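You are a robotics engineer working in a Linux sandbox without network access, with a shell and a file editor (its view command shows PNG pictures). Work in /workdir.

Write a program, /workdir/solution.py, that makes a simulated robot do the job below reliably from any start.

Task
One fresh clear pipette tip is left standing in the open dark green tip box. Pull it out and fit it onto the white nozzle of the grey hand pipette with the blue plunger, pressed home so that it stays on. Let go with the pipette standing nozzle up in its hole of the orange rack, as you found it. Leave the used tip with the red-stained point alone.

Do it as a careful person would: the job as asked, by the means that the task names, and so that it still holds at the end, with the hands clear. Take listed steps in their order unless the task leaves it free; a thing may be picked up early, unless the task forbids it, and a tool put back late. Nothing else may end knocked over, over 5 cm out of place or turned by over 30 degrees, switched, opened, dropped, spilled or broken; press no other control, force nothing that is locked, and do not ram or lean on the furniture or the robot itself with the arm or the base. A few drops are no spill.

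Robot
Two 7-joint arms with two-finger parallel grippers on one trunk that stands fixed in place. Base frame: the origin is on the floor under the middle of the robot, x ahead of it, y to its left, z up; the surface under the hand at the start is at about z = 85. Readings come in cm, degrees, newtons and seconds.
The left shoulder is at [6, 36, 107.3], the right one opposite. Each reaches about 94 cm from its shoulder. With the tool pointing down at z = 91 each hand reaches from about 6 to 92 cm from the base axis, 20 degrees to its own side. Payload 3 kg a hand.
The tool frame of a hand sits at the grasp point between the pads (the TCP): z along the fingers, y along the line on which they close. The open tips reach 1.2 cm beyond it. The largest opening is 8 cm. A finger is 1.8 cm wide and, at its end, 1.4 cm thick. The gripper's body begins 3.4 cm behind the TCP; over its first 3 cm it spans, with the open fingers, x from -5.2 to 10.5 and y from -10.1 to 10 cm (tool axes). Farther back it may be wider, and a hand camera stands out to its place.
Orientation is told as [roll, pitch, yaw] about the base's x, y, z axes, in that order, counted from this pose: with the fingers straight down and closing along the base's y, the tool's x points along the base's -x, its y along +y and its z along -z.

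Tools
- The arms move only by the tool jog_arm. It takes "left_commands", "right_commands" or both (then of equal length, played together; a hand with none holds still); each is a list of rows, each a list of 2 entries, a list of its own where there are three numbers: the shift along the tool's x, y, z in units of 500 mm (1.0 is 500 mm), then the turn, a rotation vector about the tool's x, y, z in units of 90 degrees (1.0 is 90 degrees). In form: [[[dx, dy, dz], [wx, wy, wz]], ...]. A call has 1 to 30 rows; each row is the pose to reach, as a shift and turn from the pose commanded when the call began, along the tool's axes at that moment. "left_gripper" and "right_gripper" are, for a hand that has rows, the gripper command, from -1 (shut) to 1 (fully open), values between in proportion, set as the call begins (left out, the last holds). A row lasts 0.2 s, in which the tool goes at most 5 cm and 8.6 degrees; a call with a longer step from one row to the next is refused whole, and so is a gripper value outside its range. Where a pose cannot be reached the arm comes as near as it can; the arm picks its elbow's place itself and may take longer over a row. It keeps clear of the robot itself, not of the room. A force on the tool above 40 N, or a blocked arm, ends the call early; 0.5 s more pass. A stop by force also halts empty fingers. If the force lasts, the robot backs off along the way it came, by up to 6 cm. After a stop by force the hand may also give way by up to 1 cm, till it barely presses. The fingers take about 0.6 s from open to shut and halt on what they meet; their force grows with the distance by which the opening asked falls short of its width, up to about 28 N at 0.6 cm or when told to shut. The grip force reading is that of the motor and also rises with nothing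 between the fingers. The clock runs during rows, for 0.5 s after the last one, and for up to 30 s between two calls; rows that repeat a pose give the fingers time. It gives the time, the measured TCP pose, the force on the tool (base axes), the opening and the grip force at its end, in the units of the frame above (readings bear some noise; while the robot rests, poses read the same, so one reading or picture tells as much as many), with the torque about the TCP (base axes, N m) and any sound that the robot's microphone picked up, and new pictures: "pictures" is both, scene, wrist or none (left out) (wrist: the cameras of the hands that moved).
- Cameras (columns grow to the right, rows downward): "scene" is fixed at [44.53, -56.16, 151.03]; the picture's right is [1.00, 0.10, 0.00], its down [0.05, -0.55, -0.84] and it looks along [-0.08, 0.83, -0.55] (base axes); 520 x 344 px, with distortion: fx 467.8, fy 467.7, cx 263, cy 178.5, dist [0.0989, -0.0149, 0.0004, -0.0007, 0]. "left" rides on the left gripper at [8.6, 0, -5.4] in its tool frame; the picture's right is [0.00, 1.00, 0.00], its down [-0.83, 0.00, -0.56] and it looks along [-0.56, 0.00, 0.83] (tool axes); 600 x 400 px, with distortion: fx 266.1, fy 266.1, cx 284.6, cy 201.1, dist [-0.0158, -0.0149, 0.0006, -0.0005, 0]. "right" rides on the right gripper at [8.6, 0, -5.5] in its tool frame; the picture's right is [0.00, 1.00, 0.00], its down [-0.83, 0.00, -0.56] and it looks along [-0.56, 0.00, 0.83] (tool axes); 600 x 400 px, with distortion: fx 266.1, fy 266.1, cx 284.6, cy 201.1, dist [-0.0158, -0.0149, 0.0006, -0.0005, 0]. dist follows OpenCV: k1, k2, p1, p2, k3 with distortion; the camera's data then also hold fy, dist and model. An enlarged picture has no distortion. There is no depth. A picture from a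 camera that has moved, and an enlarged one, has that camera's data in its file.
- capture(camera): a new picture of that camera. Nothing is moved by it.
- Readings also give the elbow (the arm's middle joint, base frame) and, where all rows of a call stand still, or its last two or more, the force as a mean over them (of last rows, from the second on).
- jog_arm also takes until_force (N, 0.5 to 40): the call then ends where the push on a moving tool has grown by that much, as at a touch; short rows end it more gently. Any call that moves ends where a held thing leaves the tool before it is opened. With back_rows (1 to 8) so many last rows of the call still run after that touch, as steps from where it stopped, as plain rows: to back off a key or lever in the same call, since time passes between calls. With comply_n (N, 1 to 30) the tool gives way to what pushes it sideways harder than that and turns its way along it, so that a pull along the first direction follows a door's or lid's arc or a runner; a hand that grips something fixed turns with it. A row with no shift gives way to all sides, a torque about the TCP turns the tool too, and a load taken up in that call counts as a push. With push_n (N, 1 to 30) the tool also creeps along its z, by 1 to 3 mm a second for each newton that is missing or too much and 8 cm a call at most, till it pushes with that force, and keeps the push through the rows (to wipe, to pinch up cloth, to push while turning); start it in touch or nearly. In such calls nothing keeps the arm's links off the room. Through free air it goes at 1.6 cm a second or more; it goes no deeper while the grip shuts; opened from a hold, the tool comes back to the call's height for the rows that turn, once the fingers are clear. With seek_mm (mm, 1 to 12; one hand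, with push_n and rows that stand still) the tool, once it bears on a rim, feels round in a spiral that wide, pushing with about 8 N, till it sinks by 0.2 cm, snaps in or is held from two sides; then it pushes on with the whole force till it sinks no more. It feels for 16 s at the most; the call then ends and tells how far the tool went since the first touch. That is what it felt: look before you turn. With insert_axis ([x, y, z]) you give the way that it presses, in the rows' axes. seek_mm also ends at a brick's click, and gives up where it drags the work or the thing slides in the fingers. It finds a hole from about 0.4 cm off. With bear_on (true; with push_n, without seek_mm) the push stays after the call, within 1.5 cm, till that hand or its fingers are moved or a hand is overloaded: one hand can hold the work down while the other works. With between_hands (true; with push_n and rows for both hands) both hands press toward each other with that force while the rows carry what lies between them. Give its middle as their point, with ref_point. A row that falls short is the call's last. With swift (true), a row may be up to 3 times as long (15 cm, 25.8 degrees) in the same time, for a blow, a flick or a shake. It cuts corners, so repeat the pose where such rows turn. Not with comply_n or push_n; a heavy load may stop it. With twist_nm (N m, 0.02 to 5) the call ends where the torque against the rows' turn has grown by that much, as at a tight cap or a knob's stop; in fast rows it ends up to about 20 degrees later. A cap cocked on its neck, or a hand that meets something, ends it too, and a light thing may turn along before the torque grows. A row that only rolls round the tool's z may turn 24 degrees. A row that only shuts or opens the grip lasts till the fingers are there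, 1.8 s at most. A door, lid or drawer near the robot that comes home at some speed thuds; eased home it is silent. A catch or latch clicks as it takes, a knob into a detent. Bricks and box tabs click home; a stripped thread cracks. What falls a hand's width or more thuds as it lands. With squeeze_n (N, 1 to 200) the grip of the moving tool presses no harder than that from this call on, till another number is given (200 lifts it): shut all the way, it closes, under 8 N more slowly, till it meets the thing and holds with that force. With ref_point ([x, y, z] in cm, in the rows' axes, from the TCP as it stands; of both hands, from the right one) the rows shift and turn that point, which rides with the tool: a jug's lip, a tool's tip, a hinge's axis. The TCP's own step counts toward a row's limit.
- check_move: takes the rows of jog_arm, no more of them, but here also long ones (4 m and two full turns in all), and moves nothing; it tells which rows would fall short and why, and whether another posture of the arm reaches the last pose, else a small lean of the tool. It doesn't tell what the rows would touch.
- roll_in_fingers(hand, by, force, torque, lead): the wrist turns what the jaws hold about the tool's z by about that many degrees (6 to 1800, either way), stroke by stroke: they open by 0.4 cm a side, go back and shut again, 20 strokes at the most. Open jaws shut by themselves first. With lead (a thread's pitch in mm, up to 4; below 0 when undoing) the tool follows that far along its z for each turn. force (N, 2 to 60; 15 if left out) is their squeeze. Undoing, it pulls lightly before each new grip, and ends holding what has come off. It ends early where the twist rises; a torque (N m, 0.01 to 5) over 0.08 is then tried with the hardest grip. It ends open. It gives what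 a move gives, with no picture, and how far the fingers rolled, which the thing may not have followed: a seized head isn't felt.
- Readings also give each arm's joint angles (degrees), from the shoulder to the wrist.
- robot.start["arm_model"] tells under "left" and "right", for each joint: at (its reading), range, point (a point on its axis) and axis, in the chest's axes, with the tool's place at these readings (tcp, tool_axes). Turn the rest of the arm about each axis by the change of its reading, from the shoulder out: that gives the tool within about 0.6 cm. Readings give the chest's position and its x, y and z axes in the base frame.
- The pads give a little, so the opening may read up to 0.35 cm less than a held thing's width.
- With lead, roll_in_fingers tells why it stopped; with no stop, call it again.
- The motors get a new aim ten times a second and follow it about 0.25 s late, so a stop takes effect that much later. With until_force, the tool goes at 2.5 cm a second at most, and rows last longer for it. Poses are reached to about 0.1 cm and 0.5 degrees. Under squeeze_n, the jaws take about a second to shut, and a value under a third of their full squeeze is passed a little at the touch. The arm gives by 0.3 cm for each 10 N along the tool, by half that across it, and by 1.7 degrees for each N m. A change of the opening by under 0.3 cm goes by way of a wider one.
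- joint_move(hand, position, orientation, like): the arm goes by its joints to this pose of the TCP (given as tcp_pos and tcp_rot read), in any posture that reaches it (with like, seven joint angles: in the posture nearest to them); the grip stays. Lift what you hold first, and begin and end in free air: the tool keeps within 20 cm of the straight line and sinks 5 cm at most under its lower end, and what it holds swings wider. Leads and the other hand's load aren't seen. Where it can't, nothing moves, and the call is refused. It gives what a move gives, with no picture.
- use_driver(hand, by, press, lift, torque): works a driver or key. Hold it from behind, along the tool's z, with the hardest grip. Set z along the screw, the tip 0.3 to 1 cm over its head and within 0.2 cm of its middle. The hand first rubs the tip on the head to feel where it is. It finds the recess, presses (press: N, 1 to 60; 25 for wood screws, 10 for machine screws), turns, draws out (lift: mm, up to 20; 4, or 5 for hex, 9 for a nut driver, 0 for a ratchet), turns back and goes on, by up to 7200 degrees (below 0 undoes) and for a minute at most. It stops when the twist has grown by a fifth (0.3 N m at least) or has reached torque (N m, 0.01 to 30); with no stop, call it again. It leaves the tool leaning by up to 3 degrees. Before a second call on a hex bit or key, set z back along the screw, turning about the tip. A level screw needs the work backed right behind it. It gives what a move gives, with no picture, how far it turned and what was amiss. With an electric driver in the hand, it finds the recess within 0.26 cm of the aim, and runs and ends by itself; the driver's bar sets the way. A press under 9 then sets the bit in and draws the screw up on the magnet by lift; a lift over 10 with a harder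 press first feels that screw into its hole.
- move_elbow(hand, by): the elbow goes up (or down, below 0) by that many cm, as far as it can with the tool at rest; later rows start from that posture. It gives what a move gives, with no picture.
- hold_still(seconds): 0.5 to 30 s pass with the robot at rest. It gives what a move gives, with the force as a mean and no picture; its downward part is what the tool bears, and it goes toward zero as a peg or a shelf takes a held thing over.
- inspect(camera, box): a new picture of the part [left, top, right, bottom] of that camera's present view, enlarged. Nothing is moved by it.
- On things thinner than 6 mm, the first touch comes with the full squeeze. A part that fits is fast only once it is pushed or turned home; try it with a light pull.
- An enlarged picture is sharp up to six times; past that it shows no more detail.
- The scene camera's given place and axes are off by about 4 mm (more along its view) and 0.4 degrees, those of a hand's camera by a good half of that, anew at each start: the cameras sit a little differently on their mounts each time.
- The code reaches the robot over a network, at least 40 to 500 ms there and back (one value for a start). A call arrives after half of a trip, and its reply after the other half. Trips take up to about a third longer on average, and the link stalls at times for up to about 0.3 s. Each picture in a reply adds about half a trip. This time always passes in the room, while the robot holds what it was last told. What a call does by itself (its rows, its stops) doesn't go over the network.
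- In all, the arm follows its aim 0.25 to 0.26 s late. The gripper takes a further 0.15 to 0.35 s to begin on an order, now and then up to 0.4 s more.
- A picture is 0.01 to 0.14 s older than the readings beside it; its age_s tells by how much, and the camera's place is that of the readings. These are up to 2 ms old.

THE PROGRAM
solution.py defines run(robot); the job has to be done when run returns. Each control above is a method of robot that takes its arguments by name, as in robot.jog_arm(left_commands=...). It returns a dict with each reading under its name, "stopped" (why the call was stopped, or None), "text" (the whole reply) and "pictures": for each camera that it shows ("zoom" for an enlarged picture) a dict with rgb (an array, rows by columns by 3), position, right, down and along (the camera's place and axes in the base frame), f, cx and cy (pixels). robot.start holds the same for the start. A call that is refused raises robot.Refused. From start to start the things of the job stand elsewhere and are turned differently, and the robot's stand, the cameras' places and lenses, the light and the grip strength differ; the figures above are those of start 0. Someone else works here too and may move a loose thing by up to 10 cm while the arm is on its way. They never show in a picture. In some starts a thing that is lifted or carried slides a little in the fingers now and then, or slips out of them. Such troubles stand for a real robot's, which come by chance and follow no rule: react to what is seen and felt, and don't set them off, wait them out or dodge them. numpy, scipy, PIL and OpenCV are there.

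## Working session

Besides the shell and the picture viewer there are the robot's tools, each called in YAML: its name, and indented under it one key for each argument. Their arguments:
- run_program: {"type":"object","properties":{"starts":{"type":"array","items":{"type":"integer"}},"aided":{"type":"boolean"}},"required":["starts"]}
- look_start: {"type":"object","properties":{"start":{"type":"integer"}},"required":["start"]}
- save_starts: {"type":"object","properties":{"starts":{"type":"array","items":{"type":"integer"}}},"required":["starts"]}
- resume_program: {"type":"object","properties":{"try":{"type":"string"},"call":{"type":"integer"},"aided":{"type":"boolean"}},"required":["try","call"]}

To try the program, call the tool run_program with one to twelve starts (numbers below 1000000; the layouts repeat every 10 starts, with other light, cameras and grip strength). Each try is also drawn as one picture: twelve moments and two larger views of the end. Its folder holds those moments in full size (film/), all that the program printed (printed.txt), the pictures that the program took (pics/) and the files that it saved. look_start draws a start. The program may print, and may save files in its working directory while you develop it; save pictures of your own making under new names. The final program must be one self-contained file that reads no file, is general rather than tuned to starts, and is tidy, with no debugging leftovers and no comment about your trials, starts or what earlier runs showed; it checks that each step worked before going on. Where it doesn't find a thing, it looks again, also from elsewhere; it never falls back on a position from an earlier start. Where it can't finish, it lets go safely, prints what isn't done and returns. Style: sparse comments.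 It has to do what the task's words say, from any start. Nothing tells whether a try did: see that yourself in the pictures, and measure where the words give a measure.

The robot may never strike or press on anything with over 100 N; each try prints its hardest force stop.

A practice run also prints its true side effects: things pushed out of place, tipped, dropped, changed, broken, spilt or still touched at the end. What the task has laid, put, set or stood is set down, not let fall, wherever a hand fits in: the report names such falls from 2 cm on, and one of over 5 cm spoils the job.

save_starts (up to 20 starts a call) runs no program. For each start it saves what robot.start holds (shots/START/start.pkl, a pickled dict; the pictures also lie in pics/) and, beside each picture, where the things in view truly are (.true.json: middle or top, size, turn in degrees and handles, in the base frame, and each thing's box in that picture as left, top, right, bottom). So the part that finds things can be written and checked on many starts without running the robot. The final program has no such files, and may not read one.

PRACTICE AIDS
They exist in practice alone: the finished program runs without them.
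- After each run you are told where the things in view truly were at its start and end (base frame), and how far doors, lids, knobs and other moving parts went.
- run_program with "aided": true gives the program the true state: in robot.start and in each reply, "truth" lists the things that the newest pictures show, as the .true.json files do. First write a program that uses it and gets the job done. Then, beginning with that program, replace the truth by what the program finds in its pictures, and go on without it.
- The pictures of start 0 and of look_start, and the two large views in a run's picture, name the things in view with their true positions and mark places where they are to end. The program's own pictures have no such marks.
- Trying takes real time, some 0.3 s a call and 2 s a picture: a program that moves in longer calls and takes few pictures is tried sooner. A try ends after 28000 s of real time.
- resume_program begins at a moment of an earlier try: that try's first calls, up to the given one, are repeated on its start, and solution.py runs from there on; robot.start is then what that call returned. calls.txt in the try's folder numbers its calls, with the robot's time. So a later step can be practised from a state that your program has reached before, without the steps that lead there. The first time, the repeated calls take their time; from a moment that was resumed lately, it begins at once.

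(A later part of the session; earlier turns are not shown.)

```bash
cd /workdir; ls; ls dev runs; cat dev/base.py dev/kin.py dev/srch.py dev/help.py
```

```text
dev
pics
runs
shots
solution.py
start0
dev:
base.py
c.png
crop.py
e1.py
e2.py
e3.py
e4.py
e5.py
e6.py
e7.py
e8.py
help.py
kin.py
m0.png
m1.png
m2.png
mk.sh
mont.py
s2.py
s3.py
s4.py
srch.py
t.png
t2.py
tile.py
tr.py
tri.py

runs:
002_start2
003_start0
004_start0
005_start0
006_start0
007_start0
008_start0
009_start0
009_start1
009_start12
009_start15
009_start2
009_start3
009_start4
009_start5
009_start6
009_start7
009_start8
009_start9
import numpy as np, cv2, pickle
from scipy.spatial.transform import Rotation as Rot
R0=np.diag([-1.,1.,-1.])
def unit(v):
    v=np.asarray(v,float); return v/np.linalg.norm(v)
def rpy2R(r): return Rot.from_euler('xyz',r,degrees=True).as_matrix()@R0
def R2rpy(R):
    import warnings
    with warnings.catch_warnings():
        warnings.simplefilter('ignore')
        return [float(a) for a in Rot.from_matrix(R@R0).as_euler('xyz',degrees=True)]
def frame(z,x):
    z=unit(z); x=np.asarray(x,float); x=unit(x-z*(x@z)); return np.column_stack([x,np.cross(z,x),z])
def level(az,dip=0,up=1):
    a,d=np.radians([az,dip]); return frame([np.cos(a)*np.cos(d),np.sin(a)*np.cos(d),-np.sin(d)],[0,0,up])
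class Bot:
    def __init__(s,robot):
        s.r=robot; s.last=robot.start; s.cmd={}; s.log=[]
        for h in ('left','right'): s.sync(h)
    def pose(s,h): return np.array(s.last[h+'_tcp_pos'],float),rpy2R(s.last[h+'_tcp_rot'])
    def sync(s,h): s.cmd[h]=s.pose(h)
    def show(s,h,tag=''):
        l=s.last; print(tag,h,'t',l['t'],l[h+'_tcp_pos'],l[h+'_tcp_rot'],'F',l[h+'_force'],l[h+'_ft_torque'],'w',l[h+'_gripper_width'],l[h+'_finger_force'],'q',l[h+'_joint angles'],l['stopped'])
    def go(s,h,p=None,R=None,step=3.,turn=7.,grip=None,hold=0,**kw):
        p0,Ra=s.cmd[h]; p=p0 if p is None else np.asarray(p,float); R=Ra if R is None else R
        w=Rot.from_matrix(Ra.T@R).as_rotvec()
        n=int(max(1,np.ceil(np.linalg.norm(p-p0)/step),np.ceil(np.degrees(np.linalg.norm(w))/turn)))
        path=[(p0+(p-p0)*k/n,Ra@Rot.from_rotvec(w*k/n).as_matrix()) for k in range(1,n+1)]+[(p,R)]*hold
        while path:
            part,path=path[:30],path[30:]
            pc,Rc=s.cmd[h]
            rows=[[(Rc.T@(a-pc)/50).tolist(),(Rot.from_matrix(Rc.T@b).as_rotvec()/(np.pi/2)).tolist()] for a,b in part]
            a={h+'_commands':rows}
            if grip is not None: a[h+'_gripper']=grip/4-1
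            s.last=s.r.jog_arm(**a,**kw); s.cmd[h]=part[-1]
            if s.last['stopped']: s.sync(h); break
        s.show(h,'go')
        return s.last
    def jm(s,h,p,R,like=None):
        kw={} if like is None else {'like':[float(a) for a in like]}
        s.last=s.r.joint_move(hand=h,position=[float(a) for a in p],orientation=R2rpy(R),**kw); s.sync(h); s.show(h,'jm')
    def keep(s,name,pic,rep=None):
        s.log.append((name,pic,{k:v for k,v in s.last.items() if k!='pictures'},(rep or {}).get('truth')))
        cv2.imwrite(f'x_{name}.png',pic['rgb'][:,:,::-1]); pickle.dump(s.log,open('log.pkl','wb')); return pic
    def cap(s,c,name):
        r=s.r.capture(camera=c); return s.keep(name,r['pictures'][c],r)
    def zoom(s,c,pic,X,w,h,name):
        u=proj(pic,X)[0]; H,W=pic['rgb'].shape[:2]
        l=int(np.clip(u[0]-w/2,0,W-w)); t=int(np.clip(u[1]-h/2,0,H-h))
        r=s.r.inspect(camera=c,box=[l,t,l+w,t+h]); return s.keep(name,r['pictures']['zoom'],r)
def proj(p,X):
    R=np.array([p['right'],p['down'],p['along']],float)
    K=np.array([[p['f'],0,p['cx']],[0,p.get('fy',p['f']),p['cy']],[0,0,1]],float)
    Xc=(np.atleast_2d(np.asarray(X,float))-np.array(p['position']))@R.T
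    return cv2.projectPoints(Xc,np.zeros(3),np.zeros(3),K,np.array(p.get('dist',[0]*5),float))[0][:,0]
def ray(p,uv):
    R=np.array([p['right'],p['down'],p['along']],float)
    K=np.array([[p['f'],0,p['cx']],[0,p.get('fy',p['f']),p['cy']],[0,0,1]],float)
    n=cv2.undistortPoints(np.asarray(uv,float).reshape(-1,1,2),K,np.array(p.get('dist',[0]*5),float))[:,0]
    d=np.c_[n,np.ones(len(n))]@R
    return d/np.linalg.norm(d,axis=1,keepdims=True)
from base import *
A=[0,0,0,8.25,-8.25,0,8.8]; D=[0,0,31.6,0,38.4,0,0]; AL=np.radians([0,-90,90,90,-90,90,90])
LO=np.array([-164,-99,-164,6,-164,-33,-209.]); HI=np.array([164,99,164,174,164,179,119.])
def toq(h,r):
    s=1 if h=='right' else -1
    return np.radians([s*r[0],r[1],s*r[2],-r[3],s*r[4],180-r[5],s*r[6]])
def frames(h,r):
    q=toq(h,r); T=np.eye(4); T[:3,3]=[6,-36 if h=='right' else 36,107.3]; out=[]
    for a,d,al,t in zip(A,D,AL,q):
        ca,sa,c,s=np.cos(al),np.sin(al),np.cos(t),np.sin(t)
        T=T@np.array([[c,-s,0,a],[s*ca,c*ca,-sa,-d*sa],[s*sa,c*sa,ca,d*ca],[0,0,0,1]]); out.append(T)
    out.append(T@np.array([[-1,0,0,0],[0,-1,0,0],[0,0,1,20.7],[0,0,0,1.]]))
    return out
SP={2:[(0,0,-6,5.5),(0,0,-10,6),(8,6,0,5.5),(8,2,0,5.5)],
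    3:[(0,0,2,5.5),(0,0,6,5.5),(-8,9.5,0,5.8),(-8,6,0,5.5)],
    4:[(0,4.5,0,5),(0,8.2,0,5),(0,0,-22,5.6),(0,0,-26,5.6),(0,4.5,-18,4.5)]+[(x,y,z,2.4) for x in(-1.2,1.2) for y,z in[(8,-14),(8.5,-11),(9,-8),(9.5,-5)]],
    5:[(0,0,0.5,5),(4.4,0,0.5,5),(8.8,4,0,4.6),(8.8,0,0,4.6),(8.8,-3,0,4.6)],
    6:[(0,0,7,4.6),(1.2,5,8.2,2.4),(-1.2,5,8.2,2.4),(1.2,7,8.5,2),(-1.2,7,8.5,2)],
    7:[(0,y,z,r) for y in(-6,-3,0,3,6) for z,r in[(-8.8,3.),(-5.6,2.3)]]+[(x,y,z,1.2) for x in(-.9,.9) for y in(-9,9) for z in(-4.5,-6.5,-8.5,-10)]+[(8.9,0,-5.8,2.2),(6,0,-7,1),(4,0,-8,1),(-3.8,0,-5.5,2)]}
def spheres(h,r):
    F=frames(h,r); C=[];Rr=[];K=[]
    for k,l in SP.items():
        a=np.array(l,float)
        if h=='left': a[:,{2:1,3:2,4:1,5:2,6:1,7:1}[k]]*=-1
        C.append(a[:,:3]@F[k][:3,:3].T+F[k][:3,3]); Rr.append(a[:,3]); K+= [k]*len(a)
    return np.vstack(C),np.concatenate(Rr),np.array(K)
def jac(F,h):
    s=1 if h=='right' else -1
    sg=np.array([s,1,s,-1,s,-1,s]); p=F[7][:3,3]
    Z=np.array([f[:3,2] for f in F[:7]])*sg[:,None]; O=np.array([f[:3,3] for f in F[:7]])
    return np.vstack([np.cross(Z,p-O).T,Z.T])
def ik_all(h,p,R,n=72):
    """all postures, sampled by joint 7"""
    S=np.array([6,-36 if h=='right' else 36,107.3]); s=1 if h=='right' else -1; out=[]
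    L1,L2=np.hypot(31.6,8.25),np.hypot(38.4,8.25); b1,b2=np.arctan2(8.25,31.6),np.arctan2(8.25,38.4)
    for r7 in np.linspace(LO[6],HI[6],n):
        t=np.radians(s*r7); x7,y7,z7=-R[:,0],-R[:,1],R[:,2]
        x6=np.cos(t)*x7-np.sin(t)*y7; z6=np.cross(z7,x6)
        W=p-20.7*z7-8.8*x6; d=np.linalg.norm(W-S); u=(W-S)/d
        if d>L1+L2 or d<15: continue
        bend=np.pi-np.arccos((L1**2+L2**2-d*d)/(2*L1*L2)); g=np.arccos((L2**2+d*d-L1**2)/(2*L2*d))
        for sb in (1,-1):
            r4=sb*bend+b1+b2; ga=sb*g+b2
            if not LO[3]<np.degrees(r4)<HI[3]: continue
            ux,uz=u@x6,u@z7; m=np.hypot(ux,uz)
            if np.cos(ga)>m: continue
            for sg in(1,-1):
                ph=np.arctan2(ux,uz)+sg*np.arccos(np.cos(ga)/m); r6=(np.degrees(ph)+90)%360-90
                if not LO[5]<r6<HI[5]: continue
                z5=np.sin(ph)*x6+np.cos(ph)*z7
                ax=unit(np.cross(u,z5))*np.sign(ga)
                z3=Rot.from_rotvec(-ax*r4).apply(z5)
                q5=np.arctan2(np.cross(-ax,z6)@z5,-ax@z6)
                for s2 in(1,-1):
                    q2=s2*np.arccos(z3[2]); q1=np.arctan2(s2*z3[1],s2*z3[0]); a2=np.array([-np.sin(q1),np.cos(q1),0])
                    q3=np.arctan2(np.cross(a2,ax)@z3,a2@ax)
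                    r=np.array([*np.degrees([s*q1,q2,s*q3,r4,s*q5]),r6,r7])
                    if (r>=LO).all() and (r<=HI).all(): out.append(r)
    return out
if __name__=='__main__':
    ims=[]
    for sn in (0,1,2,4,8,9):
        st=pickle.load(open(f'../shots/{sn}/start.pkl','rb')); p=st['pictures']['scene']; im=cv2.resize(p['rgb'][:,:,::-1],None,fx=2,fy=2)
        for h in('left','right'):
            r=st['arm_model'][h]['at']; F=frames(h,r); print(np.round(F[7][:3,3]-st[h+'_tcp_pos'],2),np.round(F[3][:3,3]-st[h+'_elbow'],2),np.round(np.diag(F[7]),3))
            sol=ik_all(h,F[7][:3,3],F[7][:3,:3],329); print(len(sol),max(np.abs(frames(h,x)[7]-F[7]).max() for x in sol),min(np.abs(x-r).max() for x in sol))
            C,Rr,K=spheres(h,r)
            for c,rr in zip(C,Rr):
                z=(c-p['position'])@p['along']
                if z>10:
                    u=proj(p,c)[0]*2
                    if abs(u).max()<3000: cv2.circle(im,(int(u[0]),int(u[1])),int(2*p['f']*rr/z),(0,0,255),1)
        ims.append(cv2.resize(im,(780,516)))
    cv2.imwrite('t.png',np.vstack([np.hstack(ims[i:i+2]) for i in(0,2,4)]))
from kin import *
def lay(B):
    if not B: return np.eye(3),np.zeros(3)
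    return Rot.from_euler('z',-45,degrees=True).as_matrix(),np.array([35.4,7.06,0])
OB={'post':([47.3,24.2,85],[50.3,30,200]),'red':([68,1.2,85],[80.2,11.6,90]),'prong':([69.2,10.4,85],[70.7,11.6,95.4]),'prong2':([69.2,1.2,85],[80,4.2,95.4]),'vial':([65.5,-28,85],[74.7,-9.2,97.3]),'box':([60,21.8,85],[69.2,34.6,94]),
'lid':([69.3,21.7,90],[77,34.6,96]),'lid2':([70.4,21.7,90],[77,34.6,99]),'lid3':([71.6,21.7,90],[77,34.6,102]),'pip':([45,-2.6,85],[47,-.6,97.3]),'noz':([45.6,-2,85],[46.4,-1.2,105.9]),'rack':([42.4,-21,85],[49.6,1,90.5]),'table':([28,-200,0],[200,200,85]),'bottle':([68,-45,85],[85,-29,100])}
def clear(h,r,B,skip=()):
    M,t=lay(B); C,Rr,K=spheres(h,r); C=(C-t)@M; res={}
    for n,(lo,hi) in OB.items():
        if n in skip: continue
        d=np.linalg.norm(np.maximum(0,np.maximum(np.array(lo)-C,C-np.array(hi))),axis=1)-Rr; i=d.argmin(); res[n]=(round(float(d[i]),1),int(K[i]))
    return res
if __name__=='__main__':
  for B in(0,1):
    M,t=lay(B); p=M@[62.2,23,95.2]+t
    for dip in(0,10,20,30,40):
        for az in range(50,111,10):
            o=f'B{B} dip{dip} az{az}'
            for up in(1,-1):
                R=M@level(az,dip,up); best=None
                for r in ik_all('right',p,R,66):
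                    if abs(r[0])>110: continue
                    c=clear('right',r,B); c['box']=(round(c['box'][0]+4,1),7); m=min(c,key=lambda k:c[k][0])
                    if best is None or c[m][0]>best[0]: best=(c[m][0],m,c[m][1],r.round().astype(int).tolist())
                o+=f' | {str(best):58s}'
            print(o)
def near(h,p,R,like):
    s=ik_all(h,np.asarray(p,float),R,329); return min(s,key=lambda r:np.linalg.norm(r-like))
def pathclear(h,a,b,B):
    a=np.array(a,float); w=(99,)
    for k in np.linspace(0,1,40):
        c=clear(h,a+(b-a)*k,B); n=min(c,key=lambda n:c[n][0])
        if c[n][0]<w[0]: w=(c[n][0],n,c[n][1],round(k,2))
    return w
def jto(b,h,p,R,like,B=0):
    q=near(h,p,R,like); w=pathclear(h,b.last[h+'_joint angles'],q,B); print('plan',q.round(),w)
    assert w[0]>0.5
    q0=np.array(b.last[h+'_joint angles']); n=int(np.ceil(abs(q-q0).max()/50))
    for k in range(1,n+1):
        r=q0+(q-q0)*k/n; F=frames(h,r)[7]; b.jm(h,F[:3,3],F[:3,:3],r)
def tr(rep,tag=''):
    print('   TRUTH',tag,[(t['name'],t.get('centre'),t.get('tilt'),t.get('yaw')) for t in rep.get('truth',[]) if 'pipette' in t['name'] and 'used' not in t['name']])
```

```bash
cd /workdir; cat dev/e3.py dev/e4.py dev/e5.py dev/e7.py dev/mk.sh dev/tile.py; ls runs/009_start0
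```

```text
def run(robot):
    b=Bot(robot); G=level(75,25,-1); T=np.array([62.22,22.98,95.6]); N=np.array([46,-1.6,105.9])
    b.go('left',[32,22,125])
    jto(b,'right',[61,17,116],G,[20,40,35,85,80,15,-120])
    jto(b,'right',T+[0,0,7]-3*unit(G[:,2]*[1,1,0]),G,[8,58,56,85,68,1,-120])
    p=b.cap('right','a1'); b.zoom('right',p,T,100,66,'a1z')
    b.go('right',T+[0,0,3],step=1.5,grip=4,hold=2)
    p=b.cap('right','a2'); b.zoom('right',p,T,100,66,'a2z')
    b.go('right',T+[0,0,-0.15],step=.5,hold=2,until_force=4)
    p=b.cap('right','a3'); b.zoom('right',p,T-[0,0,.5],100,66,'a3z')
    p=b.cap('scene','a3s')
    b.go('right',grip=0,hold=3)
    p=b.cap('right','a4'); b.zoom('right',p,T-[0,0,.5],100,66,'a4z')
    b.go('right',T+[0,0,2],step=.5,hold=1)
    b.go('right',T+[0,0,11],step=1.5,hold=1,pictures='both'); tr(b.last)
    p=b.cap('right','a5')
    jto(b,'right',[61,17,116],G,[20,40,35,85,80,15,-120])
    I=level(115,-25,1)
    jto(b,'right',[50,-8,120],I,[0,25,20,123,90,100,38])
    jto(b,'right',N+[0,0,3]-2*unit(I[:,2]*[1,1,0]),I,[0,25,20,123,90,100,38])
    b.go('right',N+[0,0,2],step=.5,hold=2,pictures='both'); tr(b.last)
    p=b.cap('right','b1'); b.zoom('right',p,N+[0,0,1],150,100,'b1z')
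    p=b.cap('scene','b1s')
def run(robot):
    b=Bot(robot); N=np.array([46,-1.6,105.9])
    I=level(115,-25,1)
    jto(b,'right',[50,-8,125],I,[0,25,20,123,90,100,38])
    H=level(-65,20,-1); hz=unit(H[:,2]*[1,1,0]); C=np.array([46,-1.6,95.7])
    jto(b,'left',C-8*hz+[0,0,14],H,[-45,5,80,140,130,35,-150])
    p=b.cap('left','l0')
    jto(b,'left',C-6*hz,H,[-45,5,80,140,130,35,-150])
    p=b.cap('left','l1')
    b.go('left',C,step=1,grip=5,hold=2,until_force=4)
    p=b.cap('left','l2')
    b.go('left',grip=0,hold=3,pictures='both'); tr(b.last)
    p=b.cap('left','l3')
    b.go('left',C+[0,0,.5],step=.25,hold=2,pictures='both'); tr(b.last)
    N=N+[0,0,.5]
    jto(b,'right',N+[0,0,4]-2*unit(I[:,2]*[1,1,0]),I,[0,25,20,123,90,100,38])
    b.go('right',N+[0,0,2],I,step=.5,hold=2,pictures='both'); tr(b.last)
    p=b.cap('right','b1'); b.zoom('right',p,N+[0,0,1],150,100,'b1z')
    p=b.cap('scene','b1s')
    b.go('right',N+[0,0,.6],step=.5,hold=2,pictures='both'); tr(b.last)
    p=b.cap('right','b2'); b.zoom('right',p,N+[0,0,.5],100,66,'b2z')
def run(robot):
    b=Bot(robot); p0=b.cmd['right'][0].copy()
    def ex():
        print('    L',b.last['left_tcp_pos'],b.last['left_force'],[l for l in b.last['text'].split('\n') if not l.startswith(('left_','right_','chest','t:','right joints','left joints'))])
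    for d in [.5,.8,.95,1.05,1.15,1.25,1.35,1.45,1.55,1.65,1.75]:
        b.go('right',p0-[0,0,d],step=.1,hold=3); ex()
        if d in(.8,1.05,1.35): p=b.cap('right','c'); b.zoom('right',p,b.pose('right')[0],100,66,f'c{d}z')
        if b.last['right_force'][2]>18: break
    p=b.cap('right','c'); b.zoom('right',p,b.pose('right')[0],100,66,'dz')
    while d>0.9:
        d-=.1; b.go('right',p0-[0,0,d],step=.1,hold=3); ex()
        if b.last['right_force'][2]<-2: break
    b.zoom('right',b.cap('right','c'),b.pose('right')[0],100,66,'ez')
def run(robot):
    b=Bot(robot); P=robot.start['pictures']
    for h in('right','left'):
        p,R=b.pose(h)
        for s in(-1,1): b.zoom(h,P[h],p+R@[0.3,s*4.9,-0.2],120,80,f'pad_{h}{s}')
    t={x['name']:x for x in robot.start['truth']}
    B=t['hand pipette']['yaw']<-100; M,o=lay(B); rack=M@[46,-10,88]+o; box=M@[64.6,28.2,94]+o; pip=M@[46,-1.6,97]+o
    hd=unit((rack-[6,-36,0])*[1,1,0]); cam=rack-12*hd; cam[2]=133
    az=np.degrees(np.arctan2(*(box-cam)[1::-1]))-10
    R=level(az,82,-1); c=cam-R@[8.6,0,-5.5]
    b.go('right',c,R,step=4,turn=8,grip=0.3,hold=2,pictures='wrist'); p=b.keep('v0',b.last['pictures']['right'],b.last)
    b.zoom('right',p,box,120,80,'box0')
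    for k in range(6):
        a=k*np.pi/3; r=7 if k%2==0 else 5
        b.go('right',c+r*(np.cos(a)*p['right']+np.sin(a)*p['down']),R,step=3,hold=2,pictures='wrist'); q=b.keep(f'v{k+1}',b.last['pictures']['right'],b.last)
        if k in(0,3): b.zoom('right',q,pip,180,120,f'pip{k}')
#!/bin/bash
# experiment = base + kin + srch + given file
cd /workdir/dev
( cat base.py; sed '/^if __name__/,$d;/^from base/d' kin.py; sed '/^if __name__/,$d;/^from kin/d' srch.py; cat help.py; cat $1 ) > ../solution.py
import sys,cv2,numpy as np,os
out=sys.argv[1]; cols=int(sys.argv[2]); W,H=[int(a) for a in sys.argv[3].split('x')]
ims=[]
for f in sys.argv[4:]:
    im=cv2.imread(f); s=min(W/im.shape[1],H/im.shape[0]); im=cv2.resize(im,None,fx=s,fy=s,interpolation=cv2.INTER_AREA if s<1 else cv2.INTER_CUBIC)
    c=np.zeros((H,W,3),np.uint8); c[:im.shape[0],:im.shape[1]]=im[:H,:W]
    cv2.putText(c,os.path.basename(f)[:-4],(4,16),0,0.55,(0,0,255),2); ims.append(c)
while len(ims)%cols: ims.append(np.zeros((H,W,3),np.uint8))
cv2.imwrite(out,np.vstack([np.hstack(ims[i:i+cols]) for i in range(0,len(ims),cols)]))
calls.txt
film
film.png
log.pkl
pics
printed.txt
solution.py
x_box0.png
x_pad_left-1.png
x_pad_left1.png
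x_pad_right-1.png
x_pad_right1.png
x_pip0.png
x_pip3.png
x_v0.png
x_v1.png
x_v2.png
x_v3.png
x_v4.png
x_v5.png
x_v6.png
```

```bash
cd /workdir; python dev/tile.py dev/t.png 3 600x400 runs/009_start{0,1,2,3,4,5,6,7,8}/x_v0.png
```

```text
(no output)
```

View /workdir/dev/t.png

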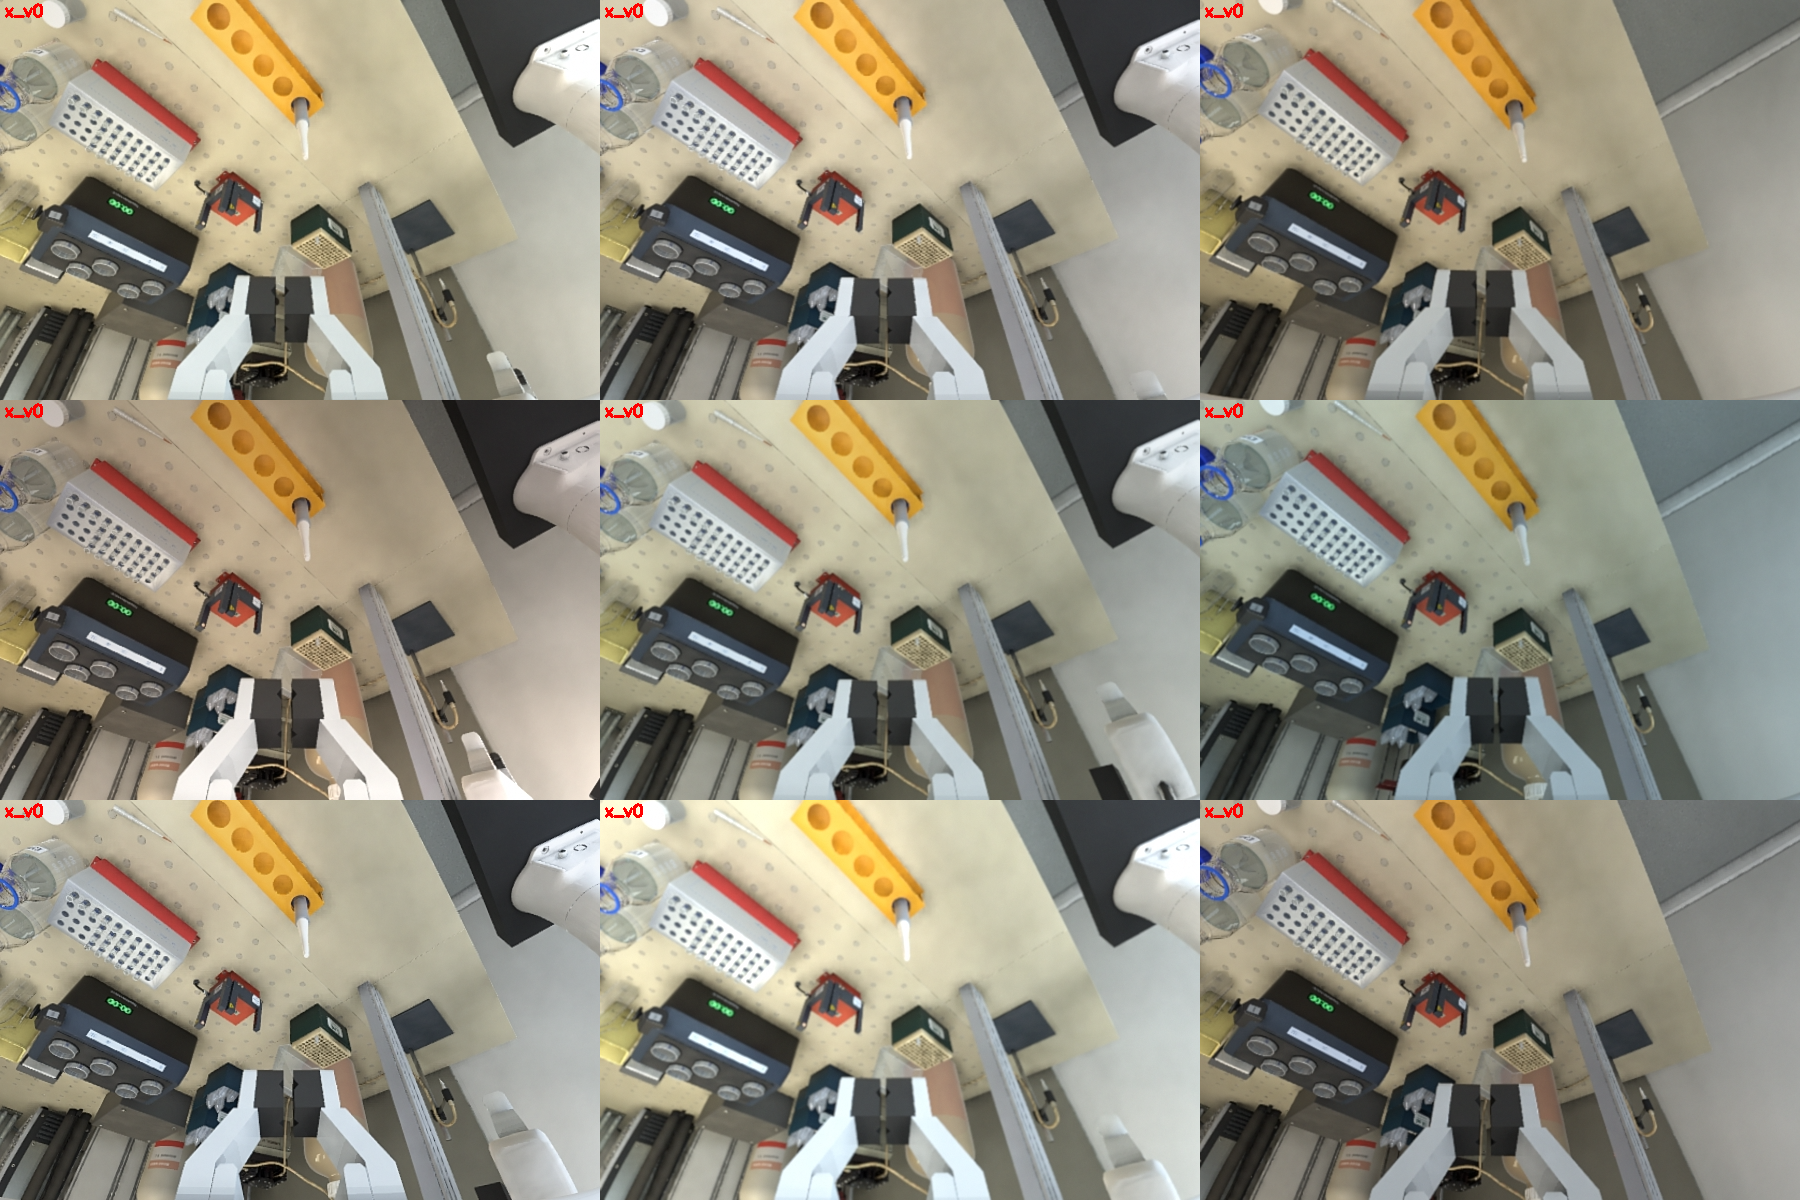

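View /workdir/start0/pics/000_scene.png

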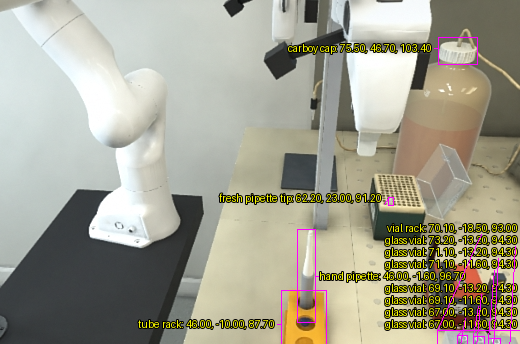

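```bash
cd /workdir; python dev/tile.py dev/t.png 3 600x400 runs/009_start{0,2,5,7,8,15}/x_box0.png runs/009_start{0,5,7}/x_pip0.png; python dev/tile.py dev/c.png 4 450x300 runs/009_start{0,5,7}/x_pad_*.png
```

```text
(no output)
```

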